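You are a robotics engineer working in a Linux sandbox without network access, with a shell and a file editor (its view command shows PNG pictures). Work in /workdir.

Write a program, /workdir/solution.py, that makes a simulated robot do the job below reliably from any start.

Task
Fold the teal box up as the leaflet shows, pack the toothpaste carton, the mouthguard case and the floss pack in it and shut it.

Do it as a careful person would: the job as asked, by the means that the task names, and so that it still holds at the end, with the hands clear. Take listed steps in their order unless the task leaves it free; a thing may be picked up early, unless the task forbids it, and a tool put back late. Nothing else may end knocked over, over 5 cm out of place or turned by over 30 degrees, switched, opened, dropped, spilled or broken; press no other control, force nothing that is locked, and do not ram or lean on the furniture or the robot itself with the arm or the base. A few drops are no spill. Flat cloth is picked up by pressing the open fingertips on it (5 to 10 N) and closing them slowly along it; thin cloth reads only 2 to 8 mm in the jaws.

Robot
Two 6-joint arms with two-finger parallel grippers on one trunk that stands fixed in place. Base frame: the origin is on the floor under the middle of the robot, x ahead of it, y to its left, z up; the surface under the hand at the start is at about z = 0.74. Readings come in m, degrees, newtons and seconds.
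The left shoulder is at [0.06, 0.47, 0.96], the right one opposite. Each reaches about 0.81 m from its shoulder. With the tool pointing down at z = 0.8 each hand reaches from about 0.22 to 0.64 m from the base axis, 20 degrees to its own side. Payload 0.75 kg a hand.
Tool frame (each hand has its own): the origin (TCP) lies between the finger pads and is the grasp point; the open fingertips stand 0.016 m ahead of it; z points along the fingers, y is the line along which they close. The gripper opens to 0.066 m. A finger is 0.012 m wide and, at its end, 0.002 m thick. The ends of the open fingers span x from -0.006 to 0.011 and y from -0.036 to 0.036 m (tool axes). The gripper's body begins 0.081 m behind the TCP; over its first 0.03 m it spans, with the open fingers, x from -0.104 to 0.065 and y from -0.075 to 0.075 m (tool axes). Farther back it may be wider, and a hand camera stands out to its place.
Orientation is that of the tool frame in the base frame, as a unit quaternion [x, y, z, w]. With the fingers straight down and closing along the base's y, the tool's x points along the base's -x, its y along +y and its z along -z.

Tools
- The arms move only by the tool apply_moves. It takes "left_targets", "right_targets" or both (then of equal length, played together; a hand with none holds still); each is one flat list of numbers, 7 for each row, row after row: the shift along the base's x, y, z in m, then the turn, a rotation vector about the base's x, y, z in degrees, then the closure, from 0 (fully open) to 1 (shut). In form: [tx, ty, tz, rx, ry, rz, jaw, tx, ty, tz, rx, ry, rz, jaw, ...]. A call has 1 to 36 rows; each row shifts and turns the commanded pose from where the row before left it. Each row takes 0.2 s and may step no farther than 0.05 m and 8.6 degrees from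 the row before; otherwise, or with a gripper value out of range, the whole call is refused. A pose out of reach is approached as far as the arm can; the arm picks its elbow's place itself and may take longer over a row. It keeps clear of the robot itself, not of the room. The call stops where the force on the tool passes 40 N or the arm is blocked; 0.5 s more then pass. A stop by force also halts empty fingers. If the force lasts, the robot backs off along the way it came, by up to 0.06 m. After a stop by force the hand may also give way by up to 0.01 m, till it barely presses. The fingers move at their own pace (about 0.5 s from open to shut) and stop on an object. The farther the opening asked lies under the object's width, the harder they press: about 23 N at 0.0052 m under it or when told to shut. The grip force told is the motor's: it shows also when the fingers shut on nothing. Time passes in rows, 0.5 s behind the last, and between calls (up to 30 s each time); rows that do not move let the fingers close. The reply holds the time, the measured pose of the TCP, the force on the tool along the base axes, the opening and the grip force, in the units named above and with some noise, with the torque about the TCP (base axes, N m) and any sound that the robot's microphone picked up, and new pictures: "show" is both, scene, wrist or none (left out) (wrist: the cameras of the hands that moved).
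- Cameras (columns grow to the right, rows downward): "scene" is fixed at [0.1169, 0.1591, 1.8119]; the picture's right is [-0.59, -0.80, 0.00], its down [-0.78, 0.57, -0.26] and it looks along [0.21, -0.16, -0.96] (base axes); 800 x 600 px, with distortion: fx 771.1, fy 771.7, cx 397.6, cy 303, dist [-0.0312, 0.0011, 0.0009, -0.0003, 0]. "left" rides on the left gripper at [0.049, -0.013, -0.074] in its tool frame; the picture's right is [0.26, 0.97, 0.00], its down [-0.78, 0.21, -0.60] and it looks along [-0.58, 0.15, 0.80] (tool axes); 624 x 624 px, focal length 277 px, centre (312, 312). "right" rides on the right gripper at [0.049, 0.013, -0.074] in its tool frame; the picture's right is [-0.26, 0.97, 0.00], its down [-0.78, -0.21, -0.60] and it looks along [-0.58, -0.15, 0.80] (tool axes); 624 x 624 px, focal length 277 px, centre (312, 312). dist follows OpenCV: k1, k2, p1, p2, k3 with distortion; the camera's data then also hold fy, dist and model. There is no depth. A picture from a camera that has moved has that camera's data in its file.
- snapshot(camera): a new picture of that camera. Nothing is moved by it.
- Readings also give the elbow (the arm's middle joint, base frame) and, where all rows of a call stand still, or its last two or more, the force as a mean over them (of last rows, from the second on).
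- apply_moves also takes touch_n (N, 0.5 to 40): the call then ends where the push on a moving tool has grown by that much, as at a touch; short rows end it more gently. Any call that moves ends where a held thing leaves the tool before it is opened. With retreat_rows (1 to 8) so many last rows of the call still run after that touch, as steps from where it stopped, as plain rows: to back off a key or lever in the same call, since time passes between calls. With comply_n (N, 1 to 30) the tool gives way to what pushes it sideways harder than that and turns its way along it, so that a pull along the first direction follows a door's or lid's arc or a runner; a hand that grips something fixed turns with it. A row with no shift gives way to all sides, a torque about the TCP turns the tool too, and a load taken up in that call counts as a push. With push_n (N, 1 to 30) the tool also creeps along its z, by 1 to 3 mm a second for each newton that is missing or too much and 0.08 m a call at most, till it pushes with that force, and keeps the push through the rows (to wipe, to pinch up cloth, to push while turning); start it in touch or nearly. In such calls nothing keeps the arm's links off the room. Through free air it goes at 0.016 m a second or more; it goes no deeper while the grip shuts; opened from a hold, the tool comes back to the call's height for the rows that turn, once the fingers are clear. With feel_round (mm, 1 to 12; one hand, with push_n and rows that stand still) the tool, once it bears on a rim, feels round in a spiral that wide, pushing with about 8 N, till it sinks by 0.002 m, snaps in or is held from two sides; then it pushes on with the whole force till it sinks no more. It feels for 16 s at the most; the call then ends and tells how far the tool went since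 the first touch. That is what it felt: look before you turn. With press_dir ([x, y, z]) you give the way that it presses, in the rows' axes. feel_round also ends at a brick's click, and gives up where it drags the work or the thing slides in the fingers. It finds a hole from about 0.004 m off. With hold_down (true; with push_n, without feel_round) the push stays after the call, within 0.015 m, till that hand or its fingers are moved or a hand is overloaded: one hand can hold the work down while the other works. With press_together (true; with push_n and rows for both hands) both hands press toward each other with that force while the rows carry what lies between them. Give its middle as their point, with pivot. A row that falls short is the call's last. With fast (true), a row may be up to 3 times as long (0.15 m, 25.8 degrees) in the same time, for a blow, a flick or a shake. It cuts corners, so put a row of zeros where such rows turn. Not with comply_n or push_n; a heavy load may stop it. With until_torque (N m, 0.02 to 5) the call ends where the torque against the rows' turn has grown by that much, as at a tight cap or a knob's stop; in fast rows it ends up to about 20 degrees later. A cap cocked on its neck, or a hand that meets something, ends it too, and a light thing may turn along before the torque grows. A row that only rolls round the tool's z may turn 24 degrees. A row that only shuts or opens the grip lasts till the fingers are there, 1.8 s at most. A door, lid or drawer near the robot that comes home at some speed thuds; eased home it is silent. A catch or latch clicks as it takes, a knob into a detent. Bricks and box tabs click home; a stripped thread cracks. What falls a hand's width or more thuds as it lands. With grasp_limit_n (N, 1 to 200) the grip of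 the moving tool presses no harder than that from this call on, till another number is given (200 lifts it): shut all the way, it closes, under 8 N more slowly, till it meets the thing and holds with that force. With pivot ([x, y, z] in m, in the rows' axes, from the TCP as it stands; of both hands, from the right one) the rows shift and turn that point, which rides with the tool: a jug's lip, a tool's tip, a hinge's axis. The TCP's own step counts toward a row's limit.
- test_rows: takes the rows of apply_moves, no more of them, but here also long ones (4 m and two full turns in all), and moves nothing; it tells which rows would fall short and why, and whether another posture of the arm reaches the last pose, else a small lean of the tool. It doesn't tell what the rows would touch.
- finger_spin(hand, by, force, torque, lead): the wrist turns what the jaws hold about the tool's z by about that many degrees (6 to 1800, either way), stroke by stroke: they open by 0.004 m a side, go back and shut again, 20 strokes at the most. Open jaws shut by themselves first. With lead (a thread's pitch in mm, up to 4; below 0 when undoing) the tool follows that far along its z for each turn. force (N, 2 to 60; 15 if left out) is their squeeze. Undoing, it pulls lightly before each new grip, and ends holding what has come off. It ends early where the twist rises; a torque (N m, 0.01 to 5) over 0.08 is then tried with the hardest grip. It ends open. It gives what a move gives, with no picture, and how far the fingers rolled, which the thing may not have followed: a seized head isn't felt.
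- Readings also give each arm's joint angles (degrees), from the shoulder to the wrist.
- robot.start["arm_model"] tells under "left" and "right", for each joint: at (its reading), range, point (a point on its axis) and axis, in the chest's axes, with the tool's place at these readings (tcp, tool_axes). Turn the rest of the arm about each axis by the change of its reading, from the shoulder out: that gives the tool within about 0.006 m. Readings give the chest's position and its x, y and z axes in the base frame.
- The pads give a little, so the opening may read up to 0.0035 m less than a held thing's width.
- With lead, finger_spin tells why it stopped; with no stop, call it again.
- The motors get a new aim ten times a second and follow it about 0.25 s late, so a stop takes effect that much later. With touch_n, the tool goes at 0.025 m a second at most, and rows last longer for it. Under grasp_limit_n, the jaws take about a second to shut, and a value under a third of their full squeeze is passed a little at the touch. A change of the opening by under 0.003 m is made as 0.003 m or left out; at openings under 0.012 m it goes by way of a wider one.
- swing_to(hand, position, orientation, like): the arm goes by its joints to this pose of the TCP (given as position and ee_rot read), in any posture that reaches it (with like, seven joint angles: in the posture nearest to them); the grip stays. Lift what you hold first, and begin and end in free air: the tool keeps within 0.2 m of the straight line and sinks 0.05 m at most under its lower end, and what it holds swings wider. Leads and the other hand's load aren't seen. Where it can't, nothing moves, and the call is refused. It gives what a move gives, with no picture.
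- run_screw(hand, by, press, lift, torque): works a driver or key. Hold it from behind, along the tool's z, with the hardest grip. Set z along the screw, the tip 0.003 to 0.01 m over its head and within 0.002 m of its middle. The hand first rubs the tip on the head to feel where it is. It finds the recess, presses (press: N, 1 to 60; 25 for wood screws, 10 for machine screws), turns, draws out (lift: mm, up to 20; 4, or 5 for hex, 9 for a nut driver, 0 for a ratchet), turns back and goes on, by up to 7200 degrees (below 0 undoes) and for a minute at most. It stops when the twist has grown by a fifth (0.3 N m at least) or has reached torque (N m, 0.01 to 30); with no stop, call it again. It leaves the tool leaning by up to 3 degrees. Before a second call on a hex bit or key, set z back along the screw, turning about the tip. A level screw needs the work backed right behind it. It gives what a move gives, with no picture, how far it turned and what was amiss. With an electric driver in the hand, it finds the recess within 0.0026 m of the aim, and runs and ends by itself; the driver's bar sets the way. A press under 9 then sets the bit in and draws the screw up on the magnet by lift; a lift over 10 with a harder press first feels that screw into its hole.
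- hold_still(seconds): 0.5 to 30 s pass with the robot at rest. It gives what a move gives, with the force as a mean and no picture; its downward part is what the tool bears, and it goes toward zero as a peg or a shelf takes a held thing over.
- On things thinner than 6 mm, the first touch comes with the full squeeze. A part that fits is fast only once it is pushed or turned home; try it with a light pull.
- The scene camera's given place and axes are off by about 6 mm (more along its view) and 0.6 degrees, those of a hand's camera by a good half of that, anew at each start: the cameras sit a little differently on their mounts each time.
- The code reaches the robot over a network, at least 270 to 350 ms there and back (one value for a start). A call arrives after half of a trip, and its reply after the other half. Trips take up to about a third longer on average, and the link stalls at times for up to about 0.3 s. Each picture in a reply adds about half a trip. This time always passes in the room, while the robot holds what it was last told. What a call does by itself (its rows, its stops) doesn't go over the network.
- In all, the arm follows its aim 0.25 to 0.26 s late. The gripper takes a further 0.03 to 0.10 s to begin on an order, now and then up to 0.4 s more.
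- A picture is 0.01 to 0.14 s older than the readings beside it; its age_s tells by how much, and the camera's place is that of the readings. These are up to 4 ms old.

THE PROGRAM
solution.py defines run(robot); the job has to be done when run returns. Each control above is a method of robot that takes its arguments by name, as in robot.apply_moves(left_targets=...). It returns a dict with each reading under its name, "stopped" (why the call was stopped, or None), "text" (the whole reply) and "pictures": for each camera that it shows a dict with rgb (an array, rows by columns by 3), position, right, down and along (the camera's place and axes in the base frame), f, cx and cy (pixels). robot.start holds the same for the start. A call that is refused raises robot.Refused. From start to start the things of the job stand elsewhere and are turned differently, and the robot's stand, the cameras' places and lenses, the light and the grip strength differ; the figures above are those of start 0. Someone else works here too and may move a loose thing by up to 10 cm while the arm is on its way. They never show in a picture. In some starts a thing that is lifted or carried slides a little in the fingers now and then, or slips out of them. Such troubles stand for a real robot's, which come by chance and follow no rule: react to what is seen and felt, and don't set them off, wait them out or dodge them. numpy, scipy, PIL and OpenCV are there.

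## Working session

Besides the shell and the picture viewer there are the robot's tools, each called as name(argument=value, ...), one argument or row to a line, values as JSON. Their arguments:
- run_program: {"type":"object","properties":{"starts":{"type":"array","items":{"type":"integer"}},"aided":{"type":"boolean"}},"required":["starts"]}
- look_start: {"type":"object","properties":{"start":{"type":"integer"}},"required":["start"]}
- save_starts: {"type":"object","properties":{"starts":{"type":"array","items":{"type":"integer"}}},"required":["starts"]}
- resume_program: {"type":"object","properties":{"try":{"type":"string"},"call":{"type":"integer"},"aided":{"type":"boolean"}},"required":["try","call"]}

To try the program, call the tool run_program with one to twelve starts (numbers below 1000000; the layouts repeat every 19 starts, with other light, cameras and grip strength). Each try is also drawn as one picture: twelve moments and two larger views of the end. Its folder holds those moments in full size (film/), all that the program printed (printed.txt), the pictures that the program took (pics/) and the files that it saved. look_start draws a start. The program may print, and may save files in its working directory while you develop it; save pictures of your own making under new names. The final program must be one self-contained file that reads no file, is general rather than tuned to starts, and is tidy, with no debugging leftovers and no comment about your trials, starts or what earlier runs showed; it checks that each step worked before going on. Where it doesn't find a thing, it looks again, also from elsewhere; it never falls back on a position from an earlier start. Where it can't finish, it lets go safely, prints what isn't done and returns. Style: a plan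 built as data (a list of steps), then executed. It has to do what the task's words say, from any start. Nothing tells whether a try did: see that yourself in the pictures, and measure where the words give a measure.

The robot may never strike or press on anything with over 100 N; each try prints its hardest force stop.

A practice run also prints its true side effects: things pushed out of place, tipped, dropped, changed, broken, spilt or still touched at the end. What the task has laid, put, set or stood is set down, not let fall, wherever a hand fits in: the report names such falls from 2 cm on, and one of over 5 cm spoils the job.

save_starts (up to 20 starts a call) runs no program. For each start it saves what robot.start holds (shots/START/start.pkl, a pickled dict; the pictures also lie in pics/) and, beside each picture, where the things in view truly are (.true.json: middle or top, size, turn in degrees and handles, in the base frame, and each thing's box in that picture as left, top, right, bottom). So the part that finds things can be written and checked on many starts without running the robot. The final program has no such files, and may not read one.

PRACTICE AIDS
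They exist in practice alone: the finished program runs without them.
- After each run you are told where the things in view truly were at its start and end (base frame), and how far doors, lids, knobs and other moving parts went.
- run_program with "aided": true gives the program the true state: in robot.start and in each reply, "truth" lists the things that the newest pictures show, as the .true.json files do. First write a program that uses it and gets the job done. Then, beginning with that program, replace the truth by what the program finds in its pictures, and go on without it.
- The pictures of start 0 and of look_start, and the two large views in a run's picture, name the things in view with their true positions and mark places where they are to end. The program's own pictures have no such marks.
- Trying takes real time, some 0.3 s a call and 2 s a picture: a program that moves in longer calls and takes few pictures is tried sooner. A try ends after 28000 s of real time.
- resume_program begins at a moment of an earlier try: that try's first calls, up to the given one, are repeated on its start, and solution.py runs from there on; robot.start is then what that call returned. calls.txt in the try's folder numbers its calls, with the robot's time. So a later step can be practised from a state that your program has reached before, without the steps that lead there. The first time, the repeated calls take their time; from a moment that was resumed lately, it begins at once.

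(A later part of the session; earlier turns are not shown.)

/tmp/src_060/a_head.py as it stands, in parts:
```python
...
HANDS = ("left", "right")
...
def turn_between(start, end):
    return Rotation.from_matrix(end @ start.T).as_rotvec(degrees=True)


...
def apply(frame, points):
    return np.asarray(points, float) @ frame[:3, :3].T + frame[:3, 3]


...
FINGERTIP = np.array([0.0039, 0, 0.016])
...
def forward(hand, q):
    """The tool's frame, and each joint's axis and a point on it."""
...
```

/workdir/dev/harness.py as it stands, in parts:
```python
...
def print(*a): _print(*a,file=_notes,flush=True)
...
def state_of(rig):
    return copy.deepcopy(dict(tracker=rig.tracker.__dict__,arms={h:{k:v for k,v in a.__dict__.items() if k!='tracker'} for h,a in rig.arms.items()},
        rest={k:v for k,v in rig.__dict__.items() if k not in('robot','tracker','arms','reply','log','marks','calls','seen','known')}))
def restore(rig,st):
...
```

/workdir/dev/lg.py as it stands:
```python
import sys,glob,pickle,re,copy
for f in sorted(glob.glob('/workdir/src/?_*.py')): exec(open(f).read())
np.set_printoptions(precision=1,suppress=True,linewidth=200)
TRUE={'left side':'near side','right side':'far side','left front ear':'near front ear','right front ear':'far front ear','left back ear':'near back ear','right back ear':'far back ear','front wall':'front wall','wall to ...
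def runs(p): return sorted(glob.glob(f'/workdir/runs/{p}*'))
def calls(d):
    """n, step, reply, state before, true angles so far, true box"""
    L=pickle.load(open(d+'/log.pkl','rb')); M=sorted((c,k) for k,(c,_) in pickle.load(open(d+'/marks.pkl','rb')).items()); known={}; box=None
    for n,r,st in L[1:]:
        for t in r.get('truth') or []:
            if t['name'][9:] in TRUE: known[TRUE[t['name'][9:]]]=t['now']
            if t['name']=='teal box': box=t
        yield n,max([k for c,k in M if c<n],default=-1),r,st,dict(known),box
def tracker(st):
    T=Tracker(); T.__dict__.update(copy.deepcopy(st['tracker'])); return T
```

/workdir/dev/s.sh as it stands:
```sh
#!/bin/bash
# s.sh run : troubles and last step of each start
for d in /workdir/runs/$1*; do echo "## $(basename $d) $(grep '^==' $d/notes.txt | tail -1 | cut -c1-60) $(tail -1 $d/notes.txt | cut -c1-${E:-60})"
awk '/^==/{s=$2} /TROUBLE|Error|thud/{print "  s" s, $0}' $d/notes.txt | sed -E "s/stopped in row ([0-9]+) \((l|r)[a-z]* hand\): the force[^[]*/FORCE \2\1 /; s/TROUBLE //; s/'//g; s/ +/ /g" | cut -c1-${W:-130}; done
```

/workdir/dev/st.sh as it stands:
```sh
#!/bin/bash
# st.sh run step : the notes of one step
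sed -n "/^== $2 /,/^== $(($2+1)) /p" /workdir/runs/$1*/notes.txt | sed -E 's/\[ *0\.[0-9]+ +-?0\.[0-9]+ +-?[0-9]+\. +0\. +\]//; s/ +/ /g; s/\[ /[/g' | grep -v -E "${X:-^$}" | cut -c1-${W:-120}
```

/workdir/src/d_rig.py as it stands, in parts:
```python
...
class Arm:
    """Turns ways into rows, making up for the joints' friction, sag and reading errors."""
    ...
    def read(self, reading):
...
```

```bash
cd /workdir && sed -i "s/'log','marks','calls','seen','known')/'log','marks','calls','seen','known','parked')/" dev/harness.py && ls runs/063_start200 && ls runs/063_start200/pics | wc -l && head -3 runs/063_start200/calls.txt | cut -c1-200 && E=30 W=105 dev/s.sh 063
```

```text
calls.txt
film
film.png
marks.pkl
notes.txt
pics
printed.txt
solution.py
226
1 3.7 s apply_moves
2 4.0 s snapshot
3 4.9 s snapshot
## 063_start122 == 4 fold the far side up call 72 t=None FAILED
 s4 104 FORCE l2 [fold_up, stand_up, stroke] [ 0.356 0.132 -4. 0. ]
 s4 200 FORCE l1 [fold_up, stand_up, sweep] [ 0.349 0.136 -5. 0. ]
 s4 233 FORCE l1 [fold_up, stand_up, stroke] [ 0.34 0.136 -2. 0. ] fs=48
 s4 259 FORCE l2 [fold_up, stand_up, stroke] [ 0.348 0.13 -1. 0. ] fs=55
 s4 277 FORCE l2 [fold_up, stand_up, stroke] [ 0.341 0.131 -1. 0. ] fs=57
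 s4 303 FORCE l2 [fold_up, stand_up, stroke] [0.345 0.131 0. 0. ] fs=59
## 063_start200 == 7 fold the front ears in call 370 t=None FAILED
 s6 354 the far back ear is not between the fingers [fold_ears, turn_ear] [0.364 0.058 0. 0. ]
 s7 419 the box is not where it was [fold_ears, turn_ear, check] [ 0.351 -0.006 0. 0. ]
 s7 436 the box is not where it was [fold_ears, turn_ear, check] [ 0.351 -0.007 0. 0. ]
 s7 453 the box is not where it was [fold_ears, turn_ear, check] [ 0.353 -0.008 0. 0. ]
 s7 470 the box is not where it was [fold_ears, turn_ear, check] [ 0.354 -0.01 0. 0. ]
 s7 487 the box is not where it was [fold_ears, turn_ear, check] [ 0.355 -0.011 0. 0. ]
 s7 511 the box is not where it was [fold_ears, turn_ear, check] [ 0.349 -0.014 0. 0. ]
## 063_start201 == 12 crease the near wing call 704 t=None FAILED
 s1 16 the toothpaste carton is not between the fingers [set_aside, carry] [ 0.355 0.193 -10. 0. ]
 s8 404 FORCE r3 [lift_inner_wall, stroke, go] [ 0.353 -0.015 0. 0. ] top=3 inner=2
 s12 721 FORCE l3 [fold_up, stand_up, stroke] [ 0.402 -0.042 0. 0. ] nw=6
 s12 807 the near wing does not stand up [fold_up] [ 0.424 -0.049 -7. 0. ]
 s12 834 the near wing does not stand up [fold_up] [ 0.421 -0.047 -6. 0. ]
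 s12 861 the near wing does not stand up [fold_up] [ 0.42 -0.048 -5. 0. ]
 s12 888 the near wing does not stand up [fold_up] [ 0.422 -0.049 -5. 0. ]
 s12 915 the near wing does not stand up [fold_up] [ 0.425 -0.05 -6. 0. ]
## 063_start202 == 12 crease the near wing call 746 t=None FAILED
 s9 492 FORCE l6 [lock_front_wall, leave_front_wall, press] [ 0.348 -0.005 1. 0. ] fs=92 fbe=100 top=56
 s12 819 the near wing does not stand up [fold_up] [ 0.422 -0.044 -4. 0. ]
 s12 846 the near wing does not stand up [fold_up] [ 0.426 -0.041 -5. 0. ]
 s12 873 the near wing does not stand up [fold_up] [ 0.422 -0.041 -6. 0. ]
 s12 900 the near wing does not stand up [fold_up] [ 0.425 -0.039 -6. 0. ]
 s12 927 the near wing does not stand up [fold_up] [ 0.425 -0.038 -5. 0. ]
 s12 954 the near wing does not stand up [fold_up] [ 0.424 -0.042 -5. 0. ]
## 063_start203 == 7 fold the front ears in call 348 t=None FAILED
 s1 12 the toothpaste carton has moved [set_aside, carry] [ 0.323 0.225 20. 0. ]
 s4 74 FORCE l3 [slide_box, press, move] [ 0.323 0.225 20. 0. ]
 s4 86 FORCE l3 [slide_box, press, move] [ 0.323 0.225 20. 0. ]
 s4 193 FORCE l10 [fold_up, stand_up, sweep] [0.327 0.131 4. 0. ] fs=122
 s7 399 the near front ear is not between the fingers [fold_ears, turn_ear] [ 0.354 -0.012 0. 0. ]
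 s7 427 the near front ear is not between the fingers [fold_ears, turn_ear] [ 0.35 -0.017 0. 0. ]
 s7 447 the near front ear is not between the fingers [fold_ears, turn_ear] [ 0.35 -0.017 0. 0. ]
 s7 467 the near front ear is not between the fingers [fold_ears, turn_ear] [ 0.351 -0.019 0. 0. ]
 s7 487 the near front ear is not between the fingers [fold_ears, turn_ear] [ 0.352 -0.02 0. 0. ]
 s7 507 the near front ear is not between the fingers [fold_ears, turn_ear] [ 0.352 -0.02 0. 0. ]
## 063_start204 == 12 crease the near wing call 863 t=None FAILED
 s8 474 FORCE r3 [lift_inner_wall, stroke, go] [ 0.349 -0.005 0. 0. ] top=3 inner=2
 s9 543 FORCE r4 [lock_front_wall, roll_front_wall, lead] [ 0.363 0.034 -2. 0. ]
 s9 634 the tabs do not click in [lock_front_wall, click_tabs] [0.371 0.035 1. 0. ] ns=84 fs=87 nfe=86 ff
 s12 939 the near wing does not stand up [fold_up] [ 0.427 -0.043 -2. 0. ]
 s12 966 the near wing does not stand up [fold_up] [ 0.423 -0.041 -4. 0. ]
 s12 993 the near wing does not stand up [fold_up] [ 0.421 -0.04 -4. 0. ]
 s12 1020 the near wing does not stand up [fold_up] [ 0.421 -0.041 -5. 0. ]
 s12 1047 the near wing does not stand up [fold_up] [ 0.422 -0.041 -5. 0. ]
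 s12 1074 the near wing does not stand up [fold_up] [ 0.419 -0.041 -5. 0. ]
## 063_start205 == 19 END call 1013 [ 0.35   0.106 -0.969] == 19 END call 1013 [ 0.35   0
## 063_start206 == 19 END call 914 [ 0.347  0.098 -0.516] == 19 END call 914 [ 0.347  0.
 s3 48 the floss pack has moved [set_aside, carry] [ 0.378 0.224 -13. 0. ]
 s8 408 FORCE r3 [lift_inner_wall, stroke, go] [ 0.351 -0.016 0. 0. ] inner=4
## 063_start207 == 12 crease the near wing call 802 t=None FAILED
 s1 8 the toothpaste carton is not where it was [set_aside, carry] [0.3 0.05 7. 0. ]
 s4 106 FORCE l2 [fold_up, stand_up, stroke] [0.311 0.126 2. 0. ]
 s10 548 FORCE l2 [fold_up, stand_up, sweep] [ 0.346 -0.056 -1. 0. ]
 s11 675 FORCE l2 [fold_up, stand_up, stroke] [ 0.324 -0.04 5. 0. ]
 s11 771 FORCE l2 [fold_up, stand_up, sweep] [ 0.329 -0.042 11. 0. ]
 s12 860 FORCE l2 [fold_up, stand_up, stroke] [ 0.411 -0.04 -1. 0. ]
 s12 947 the near wing does not stand up [fold_up] [ 0.434 -0.043 -11. 0. ]
 s12 982 the near wing does not stand up [fold_up] [ 0.424 -0.042 -7. 0. ]
 s12 1009 the near wing does not stand up [fold_up] [ 0.424 -0.043 -6. 0. ]
 s12 1036 the near wing does not stand up [fold_up] [ 0.427 -0.044 -5. 0. ]
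 s12 1064 the near wing does not stand up [fold_up] [ 0.426 -0.041 -5. 0. ]
## 063_start210 == 19 END call 957 [ 0.346  0.101 -1.496] == 19 END call 957 [ 0.346  0.
 s2 32 the mouthguard case has moved [set_aside, carry] [ 0.346 0.132 -2. 0. ]
 s2 46 the mouthguard case has moved [set_aside, carry] [ 0.346 0.132 -2. 0. ]
 s2 58 the mouthguard case has moved [set_aside, carry] [ 0.346 0.132 -2. 0. ]
 s2 70 the mouthguard case has moved [set_aside, carry] [ 0.346 0.132 -2. 0. ]
 s5 239 FORCE l1 [fold_up, stand_up, stroke] [0.394 0.131 5. 0. ]
 s7 421 the near front ear is not between the fingers [fold_ears, turn_ear] [ 0.351 -0.011 -1. 0. ]
 s7 440 the near front ear is not between the fingers [fold_ears, turn_ear] [ 0.353 -0.014 -2. 0. ]
## 063_start216 == 5 fold the near side up call 245 t=None FAILED
 s2 30 the mouthguard case has moved [set_aside, carry] [0.266 0.201 6. 0. ]
 s2 43 a place is out of reach [set_aside, carry, move] [0.266 0.201 6. 0. ]
 s4 122 FORCE l2 [fold_up, stand_up, stroke] [0.347 0.134 0. 0. ] fs=4
 s5 322 FORCE l2 [fold_up, stand_up, sweep] [0.409 0.129 5. 0. ]
 s5 327 the box is not in sight [find_box] [ 0.196 0.159 -2. 50. ] ns=86 back=-2
 s5 328 the box is not in sight [find_box] [ 0.196 0.159 -2. 50. ]
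 s5 329 the box is not in sight [find_box] [ 0.196 0.159 -2. 50. ]
 s5 330 the box is not in sight [find_box] [ 0.196 0.16 -2. 50. ]
 s5 331 the box is not in sight [find_box] [ 0.196 0.16 -2. 50. ]
## 063_start232 == 7 fold the front ears in call 487 t=None FAILED
 s4 90 the box does not slide to its place [slide_box] [0.359 0.13 6. 0. ]
 s7 545 the near front ear is not between the fingers [fold_ears, turn_ear] [ 0.346 -0.013 -1. 0. ]
 s7 565 the near front ear is not between the fingers [fold_ears, turn_ear] [ 0.348 -0.016 -1. 0. ]
 s7 585 the near front ear is not between the fingers [fold_ears, turn_ear] [ 0.349 -0.017 -1. 0. ]
 s7 604 the near front ear is not between the fingers [fold_ears, turn_ear] [ 0.349 -0.016 -1. 0. ]
 s7 623 the near front ear is not between the fingers [fold_ears, turn_ear] [ 0.349 -0.016 -1. 0. ]
 s7 643 the near front ear is not between the fingers [fold_ears, turn_ear] [ 0.349 -0.016 -1. 0. ]
```

```bash
cd /workdir && for r in 203 232 200; do echo "# $r"; W=110 dev/st.sh 063_start$r 7 | head -12; done; echo; for r in 201 202 205 206; do echo "# $r"; X='see|rest|dropped| w ' W=120 dev/st.sh 063_start$r 12 | head -8; done; echo '# 205 far';  X='see|rest|dropped| w ' W=120 dev/st.sh 063_start205 11
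```

```text
# 203
== 7 fold the front ears in call 348 t=None
 372 let go ffe=87
 384 let go nfe=87
 387 measured far front ear 94.0 
 388 see scene 0.99 d[1.6 2. -0.1] ffe=87(94)
 388 measured near front ear 0.0 
 390 see left 1.00 d[1.6 2. -0.1] nfe=87(0) ffe=87(94)
 395 see right 0.98 d[-1.2 4. -0. ] nfe=87(-0)
 397 see right 0.97 d[-1.1 4. -0. ] nfe=87(-1)
 399 TROUBLE the near front ear is not between the fingers ['fold_ears', 'turn_ear'] 
 416 measured near front ear 0.0 
 418 see left 1.00 d[1.9 1.2 -0.6] nfe=87(0)
# 232
== 7 fold the front ears in call 487 t=None
 518 let go ffe=86
 530 let go nfe=87
 533 measured far front ear 93.0 
 534 see scene 0.99 d[4.9 0.4 0.3] ffe=86(93)
 534 measured near front ear 2.0 
 536 see left 0.99 d[4.9 0.4 0.3] nfe=87(2) ffe=86(93)
 541 see right 0.92 d[3.9 0.4 0.3] nfe=87(5)
 543 see right 0.93 d[4. 0.4 0.3] nfe=87(5)
 545 TROUBLE the near front ear is not between the fingers ['fold_ears', 'turn_ear'] 
 554 measured near front ear 1.0 
 556 see left 0.99 d[4.2 0.1 0.3] nfe=87(1)
# 200
== 7 fold the front ears in call 370 t=None
 372 see left 1.00 d[2.9 -3.5 0.6] nbe=90(107)
 377 see scene 1.00 d[2.3 -2.9 -0. ] nbe=90(107)
 379 see left 0.85 d[2.3 -2.9 -0. ] nbe=90(107)
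 384 see right 0.98 d[1.2 -1.9 -0. ] nbe=90(107)
 386 see right 0.97 d[1.3 -1.9 -0. ] nbe=90(107)
 394 let go ffe=87
 396 see right 0.99 d[-0.2 -0.2 0.2] nbe=90(107)
 398 see right 0.97 d[-0.1 -0.6 0.4] nbe=90(107)
 406 let go nfe=86
 409 see scene 1.00 d[3.2 -3.8 0.3] nbe=90(107)
 409 measured far front ear 53.0 

# 201
== 12 crease the near wing call 704 t=None
721 STOP stopped in row 3 (left hand): the force on the tool passed its limit at 40 N (the readings are from after the s
 721 TROUBLE stopped in row 3 (left hand): the force on the tool passed its limit at 40 N (th ['fold_up', 'stand_up', 's
 777 sweep 45/2 27/3 10/6 9/5 10/6 6/0 nw=128
 781 crept nw=71
 802 over 65/0/P15 44/0/P15 29/0/P11 18/1/P7 4/0/P7 nw=127
 807 measured near wing 79.0 nw=74
 807 TROUBLE the near wing does not stand up ['fold_up'] 
# 202
== 12 crease the near wing call 746 t=None
 803 sweep 45/1 26/2 9/10 9/9 9/9 6/0 nw=128
 814 over 65/0/P15 44/0/P15 29/0/P14 18/1/P7 5/2/P7 
 819 measured near wing 81.0 nw=76
 819 TROUBLE the near wing does not stand up ['fold_up'] 
 829 measured near wing 80.0 
 841 over 64/0/P15 44/0/P15 29/0/P10 18/0/P7 5/0/P7 nw=125
 846 measured near wing 79.0 nw=76
# 205
== 12 crease the near wing call 771 t=None
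 844 sweep 45/2 27/3 10/3 7/12 9/2 7/0 nw=126
 849 crept nw=70
 871 over 65/0/P15 44/0/P15 30/0/P15 17/0/P11 9/13/P10 nw=157
 876 measured near wing 90.0 nw=90
== 13 raise the back wall call 876 t=None
# 206
== 12 crease the near wing call 701 t=None
 760 sweep 45/2 27/4 9/3 6/11 8/3 6/0 nw=127
 772 over 64/0/P15 47/0/P15 32/0/P13 18/1/P7 9/15/P7 nw=154
 777 measured near wing 90.0 nw=89
== 13 raise the back wall call 777 t=None
# 205 far
== 11 crease the far wing call 665 t=None
 727 crept 
 755 sweep 45/4 27/4 9/4 4/11 8/4 7/0 fw=124
 766 over 66/0/P15 44/0/P15 29/0/P15 17/0/P15 10/14/P15 fw=156
 771 measured far wing 93.0 fw=90
== 12 crease the near wing call 771 t=None
```

```bash
cd /workdir && X='see' W=100 dev/st.sh 063_start122 4 | grep -v STOP | head -42; cat runs/063*/notes.txt | grep -c dropped; sed -n '95,105p' runs/063_start122/calls.txt | cut -c1-150
```

```text
== 4 fold the far side up call 72 t=None
 102 w 65.4 P20 2:65/8 8:65/6 11:65/6 14:64/5 17:51/0 fs=4
103 REACH row 1 (row 1: the arm can't take that pose from this posture; short by 0.0 m and 3.0 degre
 103 dropped 
 104 TROUBLE stopped in row 2 (left hand): the force on the tool passed its limit at 48 N (th ['fold
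 125 w 65.4 P20 2:65/8 8:65/6 11:64/5 14:64/9 17:64/7 24:61/6 33:52/0 fs=19
 126 dropped 
 130 rest 12 
 130 crept 
 165 w 63.4 P17 2:63/7 8:62/9 11:60/5 14:60/8 17:57/4 24:47/3 33:46/7 42:46/6 fs=61
 169 rest 27 fs=31
 169 crept 
 191 w 54.9 P17 2:44/4 8:33/4 11:33/2 fs=80
 192 dropped fs=77
 196 rest 27 fs=43
 200 TROUBLE stopped in row 1 (left hand): the force on the tool passed its limit at 40 N (th ['fold
 214 measured far side 48.0 
 224 w 41.8 P17 2:40/0 fs=60
225 REACH row 1 (row 1: the arm can't take that pose from this posture; short by 0.0 m and 3.0 degre
 225 dropped fs=56
 229 rest 10 fs=43
 233 TROUBLE stopped in row 1 (left hand): the force on the tool passed its limit at 47 N (th ['fold
 247 measured far side 49.0 fs=43
 257 w 42.4 P17 2:40/0 fs=56
258 REACH row 1 (row 1: the arm can't take that pose from this posture; short by 0.0 m and 3.0 degre
 258 dropped fs=52
 259 TROUBLE stopped in row 2 (left hand): the force on the tool passed its limit at 40 N (th ['fold
 265 measured far side 49.0 fs=43
 275 w 42.1 P15 2:40/0 fs=59
276 REACH row 1 (row 1: the arm can't take that pose from this posture; short by 0.0 m and 3.0 degre
 276 dropped fs=54
 277 TROUBLE stopped in row 2 (left hand): the force on the tool passed its limit at 40 N (th ['fold
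 291 measured far side 49.0 fs=43
 301 w 42.1 P15 2:40/0 fs=61
302 REACH row 1 (row 1: the arm can't take that pose from this posture; short by 0.0 m and 3.0 degre
 302 dropped fs=56
 303 TROUBLE stopped in row 2 (left hand): the force on the tool passed its limit at 40 N (th ['fold
FAILED
28
95 200.2 s apply_moves
96 206.1 s apply_moves
97 207.5 s apply_moves
98 209.1 s apply_moves
99 210.3 s apply_moves
100 211.7 s apply_moves
101 213.4 s apply_moves
102 214.7 s hold_still
103 217.1 s apply_moves
104 218.4 s apply_moves
105 219.6 s apply_moves
```

```bash
cd /workdir && cat > /tmp/q2.py <<'E'
exec(open('/workdir/dev/lg.py').read())
import collections
G=collections.defaultdict(list)
for d in runs('060'):
    L=list(calls(d))
    for i,(n,s,r,st,k,bx) in enumerate(L[:-4]):
        a=r['args'][1]
        if 'grasp_limit_n' in a and L[i-1][2]['args'][0]=='hold_still' and L[i+2][2]['args'][0]=='snapshot' and not r['stopped']:
            h=[h for h in HANDS if h+'_targets' in a][0]; p=L[i-1][2]
            F0,F1=np.array(p[h+'_contact_force']),np.array(r[h+'_contact_force'])
            out=[]
            for j in (i+1,i+3):
                r2,st2=L[j][2],L[j][3]; A=st2['arms'][h]; q=Arm(h,tracker(st2),r2).joints
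                a_,b_=forward(h,q)[0],forward(h,A['goal'])[0]
                out+=[*((apply(a_,FINGERTIP)-apply(b_,FINGERTIP))*1000),np.linalg.norm(turn_between(a_[:3,:3],b_[:3,:3]))]
            key='reach' if 'out of reach' in r['text'] else 'drop' if np.linalg.norm(F1)<min(5,np.linalg.norm(F0)-3) else 'keep'
            G[key].append((*out,F0[2],F1[2]))
for k,v in G.items():
    v=np.array(v); print(k,len(v),'\n',np.percentile(v,[10,50,90],0))
print(np.array(G['reach']))
E
python3 /tmp/q2.py
```

```text
keep 139 
 [[-2.  -1.4 -4.8  0.2 -1.3 -1.2 -3.1  0.3  4.   1.3]
 [ 0.   0.6 -1.6  0.5  0.3  0.6 -0.9  0.5 14.6 13.5]
 [ 2.2  3.3  4.9  1.1  2.   2.5  1.8  0.8 21.9 21.8]]
drop 34 
 [[-1.6 -2.4 -3.9  0.2 -0.5 -2.1 -2.1  0.4  4.4 -0.3]
 [ 0.5  0.4 -1.2  0.4  0.7  0.1 -0.5  0.6 12.3  0.8]
 [ 2.   2.5  8.7  2.7  2.6  1.9  8.9  3.1 24.4  2.5]]
reach 4 
 [[-0.8 -1.2 -4.1  2.7 -1.8 -0.9 -4.4  1.2 18.3  0.1]
 [ 1.7 -0.8 -3.2  2.9  0.6  1.  -2.6  2.9 20.4  0.9]
 [ 3.6 -0.   0.1  4.1  1.5  1.2 -0.4  3.4 25.4  1.7]]
[[ 2.1  0.3 -3.4  2.9  1.5  1.   0.3  3.6 18.   1.1]
 [ 1.3 -1.3 -4.4  2.8  1.3  0.9 -2.   3.1 18.9  0.6]
 [-1.8 -0.8 -2.9  2.6 -0.2 -1.6 -3.2  2.8 21.8  2. ]
 [ 4.2 -0.9  1.3  4.6 -2.4  1.3 -5.   0.6 27.  -0.1]]
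```

```bash
cd /workdir && cat > /tmp/q2.py <<'E'
exec(open('/workdir/dev/lg.py').read())
for d in runs('060'):
    L=list(calls(d))
    for i,(n,s,r,st,k,bx) in enumerate(L[:-4]):
        a=r['args'][1]
        if r.get('stopped') and 'left the tool' in r['stopped'] and s in (4,5,9):
            for h in HANDS:
                A=st['arms'][h]; p=L[i-1][2]
                if A['push'][2]>-6 or h+'_position' not in p or p[h+'_contact_force'][2]<8: continue
                j=next((j for j in range(i+1,len(L)) if h+'_targets' in L[j][2]['args'][1] and 'grasp_limit_n' not in L[j][2]['args'][1]),None)
                r2,st2=L[j][2],L[j][3]; q=Arm(h,tracker(st2),r2).joints
                e=(apply(forward(h,q)[0],FINGERTIP)-apply(forward(h,st2['arms'][h]['goal'])[0],FINGERTIP))*1000
                print(d[-3:],n,s,h[0],'own' if h+'_targets' in a else 'other','grip' if 'grasp_limit_n' in a else 'move','F',round(p[h+'_contact_force'][2]),round(r[h+'_contact_force'][2]),'next',L[j][0],e,'F',round(r2[h+'_contact_force'][2]),'P',round(st2['arms'][h]['push'][2]),bool(r2['stopped']))
E
python3 /tmp/q2.py | head -24; X='see|^ ?[0-9]+ \(-(1|7|5[4])' W=110 dev/st.sh 063_start202 9 | head -22
```

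```text
115 210 4 l own grip F 27 2 next 211 [ 6.6 -1.1  4.7] F 4 P -15 False
115 525 9 l other move F 24 0 next 532 [ 15.6 -14.8  28.2] F -8 P 0 False
115 525 9 r own move F 16 1 next 526 [1.4 0.1 1.6] F 7 P -7 False
115 530 9 r own move F 16 0 next 531 [-0.4 -0.9  0.9] F 8 P -9 False
115 569 9 l other move F 25 0 next 573 [ 14.3 -13.1  29.7] F -9 P 0 False
116 498 9 l other move F 24 1 next 504 [  9.8 -64.2 -30.6] F 6 P 0 True
116 498 9 r own move F 16 0 next 499 [ 0.8  0.8 -2.2] F 7 P -9 False
116 504 9 r other move F 12 -1 next 521 [ 6.4  3.5 19.5] F -7 P 0 False
117 244 4 l own move F 27 2 next 245 [ 0.3  1.8 -1. ] F 15 P -15 False
117 612 9 l other move F 23 3 next 616 [ 12.3 -13.6  27. ] F -8 P 0 False
118 179 4 l own move F 11 1 next 180 [ 0.5  2.7 -1.2] F 2 P -15 False
118 573 9 l other move F 24 1 next 579 [ 14.1 -10.7  27.2] F -7 P 0 False
119 537 9 l other move F 24 1 next 543 [ 16.6 -57.1 -27.6] F 1 P 0 True
119 537 9 r own move F 17 0 next 538 [ 3.7 -1.8  5.5] F 14 P -9 False
119 539 9 r own move F 14 0 next 540 [ 3.6 -1.7  4.6] F 9 P -9 False
119 541 9 r own move F 9 1 next 542 [ 3.9 -0.9  4.1] F 9 P -8 False
119 543 9 r other move F 9 -1 next 577 [10.7  3.1 22.3] F -8 P 0 False
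120 533 9 l other move F 24 3 next 536 [ 11.8 -14.5  29.4] F -7 P 0 False
120 533 9 r own move F 19 0 next 534 [-1.  -2.4 -8.4] F 1 P -9 False
121 615 9 r other move F 10 1 next 621 [ 0.   0.4 -0.1] F 0 P 0 False
123 229 4 l own move F 15 2 next 230 [ 1.1  3.2 -0.3] F 3 P -15 False
123 512 9 r other move F 14 1 next 534 [ 6.8  5.4 10.6] F -7 P 0 False
124 489 9 l other move F 26 0 next 496 [ 14.9 -44.7  -6.7] F 0 P 0 True
124 493 9 r own move F 10 0 next 494 [ 1.1 -0.8  4.9] F 14 P -10 False
== 9 roll the front wall over the ears and click it in call 400 t=801.6
 426 (-44, 71, 50, 30) w=50/1 lag=[-4. -3.] P=[1. -3.] F=[-3. -2. 9.] nfe=100 ffe=99 top=22 inner=45
 427 (-43, 56, 44, 20) w=44/1 lag=[-1. -2.] P=[1. -3.] F=[-10. -10. 4.] nfe=89 ffe=90 front=89 top=26 inner=74
 428 (-44, 43, 39, 10) w=39/0 lag=[-1. -2.] P=[1. -3.] F=[-11. -12. 6.] nfe=92 ffe=92 front=91 inner=98
 431 (-47, 33, 34, 0) w=35/2 lag=[-3. -3.] P=[-4. -4.] F=[1. 3. 10.] nfe=90 ffe=90 inner=110
433 STOP stopped in row 1 (right hand): the held thing left the tool; the commanded pose is now the measured o
 434 (-53, 25, 27, 0) w=28/4 lag=[-0. 2.] P=[-8. -3.] F=[9. 13. 11.] ns=86 fs=86 top=39 inner=117
 437 (-58, 17, 21, 0) w=22/2 lag=[5. 13.] P=[-7. 4.] F=[-2. 6. -2.] top=52 inner=122
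 439 dropped top=58
 440 squeezed w=8.6 f=31.1 
 456 bore [0. 0. -28.382] [7.1 0.1 37. ] [0.364 -0.004 2. 1. ] fs=88 inner=120
 458 squeezed 8.6 [0.361 -0.003 3. 1. ]
 464 bore [0. 0. -30.999] [11.4 -7.4 36.8] [0.359 -0.002 3. 1. ]
 466 squeezed 9.4 [0.348 -0.003 4. 1. ]
 472 bore [0. 0. -31.18] [4.8 -3.7 36.3] 
 474 squeezed 8.6 
 479 bore [0. 0. -29.698] [-0.7 11.4 36.8] 
 481 squeezed 9.0 
492 STOP stopped in row 6 (left hand): the force on the tool passed its limit at 40 N (the readings are from a
 492 TROUBLE stopped in row 6 (left hand): the force on the tool passed its limit at 40 N (th ['lock_front_wal
 510 (-68, 86, 62, 45) w=60/0 lag=[0. 1.] P=[0. 0.] F=[-9. -8. 5.] ns=84 fs=87 nfe=87 ffe=87 fbe=93 front=52 t
 511 (-39, 86, 62, 45) w=60/1 lag=[2. 1.] P=[0. 0.] F=[-10. -11. 6.] ffe=89 front=83
```

```bash
cd /workdir && wc -l src/*.py && cat src/a_head.py src/b_box.py
```

```text
  127 src/a_head.py
   92 src/b_box.py
  299 src/c_track.py
  116 src/c_work.py
  298 src/d_rig.py
  583 src/e_steps.py
  143 src/e_things.py
   53 src/f_plan.py
 1711 total
"""Fold the teal mailer box, pack the three things in it and shut it.

The box is tracked as a chain of hinged panels in the pictures of all three cameras. The same
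filter learns how far each hand truly is from where its motors say it is.

Box axes (mm): X points away from the robot, Y toward the lid, Z up from the table.
"""
import re
from dataclasses import dataclass, field

import cv2
import numpy as np
from scipy.ndimage import map_coordinates
from scipy.spatial.transform import Rotation

TABLE = 0.74
HANDS = ("left", "right")
EX, EY, EZ = np.eye(3)


class Trouble(Exception):
    """A step did not work out."""


# ---------------------------------------------------------------- geometry

def unit(v):
    v = np.asarray(v, float)
    return v / np.maximum(np.linalg.norm(v, axis=-1, keepdims=True), 1e-12)


def sin(degrees):
    return np.sin(np.radians(degrees))


def cos(degrees):
    return np.cos(np.radians(degrees))


def wrap(degrees):
    return (degrees + 180) % 360 - 180


def turn(vector):
    """Rotation matrix of a rotation vector in degrees."""
    return Rotation.from_rotvec(np.asarray(vector, float), degrees=True).as_matrix()


def turn_between(start, end):
    return Rotation.from_matrix(end @ start.T).as_rotvec(degrees=True)


def axes(z, y):
    """Tool orientation with the fingers along z, closing along y."""
    z = unit(z)
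    y = unit(np.asarray(y, float) - z * (z @ y))
    return np.column_stack([np.cross(y, z), y, z])


def placed(rotation, position):
    frame = np.eye(4)
    frame[:3, :3], frame[:3, 3] = rotation, position
    return frame


def apply(frame, points):
    return np.asarray(points, float) @ frame[:3, :3].T + frame[:3, 3]


def nudged(frame, change):
    """The frame shifted by change[:3] (m) and turned about its origin by change[3:] (degrees)."""
    return placed(turn(change[3:]) @ frame[:3, :3], frame[:3, 3] + change[:3])


# ---------------------------------------------------------------- the arms

SHOULDER = {"left": np.array([0.06, 0.47, 0.96]), "right": np.array([0.06, -0.47, 0.96])}
JOINT_SIGN = {"left": np.array([-1, 1, 1, -1, 1, -1]), "right": np.ones(6)}
UPPER_ARM, FOREARM, WRIST_TO_TCP = np.array([0.05955, 0, 0.3]), 0.3, 0.2
JOINT_LOW = np.array([-172, -60, 35, -170, -100, -170])
JOINT_HIGH = np.array([172, 68, 174, 170, 120, 170])
FINGERTIP = np.array([0.0039, 0, 0.016])
OPEN = 66.0
MOUNT = {"left": placed(turn([-31.16, -23.97, 72.43]), [0.0488, -0.0127, -0.0743]),
         "right": placed(turn([-25.67, -33.36, 100.80]), [0.0488, 0.0127, -0.0743])}


def forward(hand, q):
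    """The tool's frame, and each joint's axis and a point on it."""
    base = turn(EZ * q[0])
    upper = base @ turn(EY * q[1])
    fore = upper @ turn(EY * q[2])
    rolled = fore @ turn(EZ * q[3])
    tool = rolled @ turn(EY * q[4]) @ turn(EZ * q[5])
    elbow = SHOULDER[hand] + upper @ UPPER_ARM
    wrist = elbow + fore[:, 2] * FOREARM
    joint_axes = np.array([EZ, base[:, 1], base[:, 1], fore[:, 2], rolled[:, 1], tool[:, 2]])
    points = np.array([SHOULDER[hand], SHOULDER[hand], elbow, wrist, wrist, wrist])
    return placed(tool, wrist + tool[:, 2] * WRIST_TO_TCP), joint_axes, points


def inverse(hand, tool, near):
    """The joint angles for a tool frame that lie nearest to the given ones."""
    reach = tool[:3, 3] - tool[:3, 2] * WRIST_TO_TCP - SHOULDER[hand]
    length, crank = np.linalg.norm(UPPER_ARM), np.arctan2(UPPER_ARM[0], UPPER_ARM[2])
    bend = np.arccos(np.clip((reach @ reach - length ** 2 - FOREARM ** 2) / (2 * length * FOREARM), -1, 1))
    lift = (np.arctan2(np.hypot(*reach[:2]), reach[2])
            - np.arctan2(FOREARM * np.sin(bend), length + FOREARM * np.cos(bend)))
    arm = np.degrees([np.arctan2(reach[1], reach[0]), lift - crank, bend + crank])
    rest = (turn(EZ * arm[0]) @ turn(EY * (arm[1] + arm[2]))).T @ tool[:3, :3]
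    options = []
    for s in (1, -1):
        wrist = np.degrees([np.arctan2(s * rest[1, 2], s * rest[0, 2]),
                            s * np.arccos(np.clip(rest[2, 2], -1, 1)),
                            np.arctan2(s * rest[2, 1], -s * rest[2, 0])])
        options.append(np.r_[arm, near[3:] + wrap(wrist - near[3:])])
    return min(options, key=lambda q: np.abs(q - near).sum())


def gravity_torques(hand, q):
    tool, joint_axes, points = forward(hand, q)
    shoulder, elbow, wrist = points[[0, 2, 3]]
    masses = [(0.8, 0.3 * shoulder + 0.7 * elbow, 1), (0.75, (elbow + wrist) / 2, 2),
              (0.85, wrist + tool[:3, :3] @ [-0.015, 0, 0.09], 5)]
    return sum(9.81 * mass * np.cross(centre - points, joint_axes)[:, 2] * (np.arange(6) <= last)
               for mass, centre, last in masses)


# ---------------------------------------------------------------- the box

def mirrored(outline, sx=-1, sy=1):
    points = [(sx * x, sy * y) for x, y in outline]
    return points if sx * sy > 0 else points[::-1]


def symmetric(right_half):
    return right_half + mirrored(right_half)


HALF_CARD = 1.5
SIDE = [(86.5, -73.3), (139.5, -73.3), (139.5, 73.3), (86.5, 73.3)]
EAR = [(88.6, 73.3), (137.6, 73.3), (137.6, 112.4), (127.8, 132.4), (89.6, 132.4)]
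WING = [(82.2, 134.7), (89.8, 137.1), (99.6, 142.5), (108.9, 153), (118.3, 167.4), (127.4, 185.2),
        (127.4, 249.2), (82.2, 266.1)]

# name: parent, a point on the crease, the crease's axis, the outline in the flat blank (anticlockwise)
PANELS = {
    "floor": (None, (0, 0), (0, 0), symmetric([(86.5, -76.5), (86.5, 76.5)])),
    "near side": ("floor", (-86.5, 0), (0, 1), mirrored(SIDE)),
    "far side": ("floor", (86.5, 0), (0, -1), SIDE),
    "near front ear": ("near side", (0, -73.3), (-1, 0), mirrored(EAR, -1, -1)),
    "far front ear": ("far side", (0, -73.3), (-1, 0), mirrored(EAR, 1, -1)),
    "near back ear": ("near side", (0, 73.3), (1, 0), mirrored(EAR)),
    "far back ear": ("far side", (0, 73.3), (1, 0), EAR),
    "front wall": ("floor", (0, -76.5), (-1, 0), symmetric([(86.5, -129.6), (86.5, -76.5)])),
    "wall top": ("front wall", (0, -129.6), (-1, 0), symmetric([(83.5, -136.4), (83.5, -129.6)])),
    "inner wall": ("wall top", (0, -136.4), (-1, 0), symmetric([(81, -186.7), (83.5, -136.4)])),
    "back wall": ("floor", (0, 76.5), (1, 0), symmetric([(86.5, 76.5), (86.5, 129.6)])),
    "lid": ("back wall", (0, 129.6), (1, 0), symmetric([(82.2, 129.6), (82.2, 273.1)])),
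    "near wing": ("lid", (-82.2, 0), (0, 1), mirrored(WING)),
    "far wing": ("lid", (82.2, 0), (0, -1), WING),
    "flap": ("lid", (0, 273.1), (1, 0), symmetric([(77, 273.1), (65.3, 318.6)])),
}
NAMES = list(PANELS)
PARENT = [NAMES.index(PANELS[name][0] or name) for name in NAMES]
CREASE_POINT = np.array([(*PANELS[name][1], 0) for name in NAMES]) / 1000
CREASE_AXIS = np.array([(*PANELS[name][2], 0) for name in NAMES], float)


def panel_frames(pose, angles):
    """Each panel's frame for a pose (x, y, yaw) and the crease angles in the order of NAMES[1:]."""
    frames = [placed(turn(EZ * pose[2]), [pose[0], pose[1], TABLE + HALF_CARD / 1000])]
    for i, rotation in enumerate(turn(CREASE_AXIS[1:] * np.asarray(angles)[:, None]), 1):
        frames.append(frames[PARENT[i]] @ placed(rotation, CREASE_POINT[i] - rotation @ CREASE_POINT[i]))
    return np.array(frames)


def survey_panels():
    """The panels as bounding planes, as points along their rims, and which creases carry them."""
    planes, cut, rims = [], [], []
    carried = np.eye(len(NAMES), dtype=bool)
    for i, name in enumerate(NAMES):
        carried[i] |= carried[PARENT[i]]
        creases = [k for k in range(1, len(NAMES)) if i in (k, PARENT[k])]
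        corners = np.array([(x, y, 0) for x, y in PANELS[name][3]]) / 1000
        bounds = [(*EZ, HALF_CARD / 1000, False), (*-EZ, HALF_CARD / 1000, False)]
        for a, b in zip(corners, np.roll(corners, -1, 0)):
            along = unit(b - a)
            out = np.cross(along, EZ)
            folded = any(np.abs(np.cross([a, b] - CREASE_POINT[k], CREASE_AXIS[k])).max() < 1e-4 for k in creases)
            bounds.append((*out, out @ a, not folded))
            count = int(max(1, np.linalg.norm(b - a) // 0.004))
            for point in a + np.outer((np.arange(count) + 0.5) / count, b - a):
                on_tab = point[1] < -0.186 and 0.028 < abs(point[0]) < 0.066
                rims += [(i, *(point + side * EZ * HALF_CARD / 1000), *along) for side in (1, -1) if not on_tab]
        bounds = np.array(bounds + bounds[:1] * (10 - len(bounds)))
        planes.append(bounds[:, :4])
        cut.append(bounds[:, 4] > 0)
    rims = np.array(rims)
    return np.array(planes), np.array(cut), rims[:, 0].astype(int), rims[:, 1:4], rims[:, 4:], carried


PLANES, CUT_EDGE, RIM_PANEL, RIM_POINT, RIM_ALONG, CARRIED_BY = survey_panels()


def cast_rays(frames, eye, targets):
    """Where rays from the eye first meet the card (1 is at the target), and whether it is teal there."""
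    normals = np.einsum("pij,pkj->kpi", frames[:, :3, :3], PLANES[..., :3])
    gaps = PLANES[..., 3].T + np.einsum("kpi,pi->kp", normals, frames[:, :3, 3] - eye)
    rates = (normals @ (targets - eye).T).astype(np.float32)
    rates[rates == 0] = 1e-9
    crossings = gaps[..., None].astype(np.float32) / rates
    entries = np.where(rates < 0, crossings, 0)
    entry, leave = entries.max(0), np.where(rates > 0, crossings, np.inf).min(0)
    entry[entry >= leave] = np.inf
    panel, ray = entry.argmin(0), np.arange(len(targets))
    face = entries[:, panel, ray].argmax(0)
    return entry[panel, ray], np.isfinite(entry[panel, ray]) & ~CUT_EDGE[panel, face]
```

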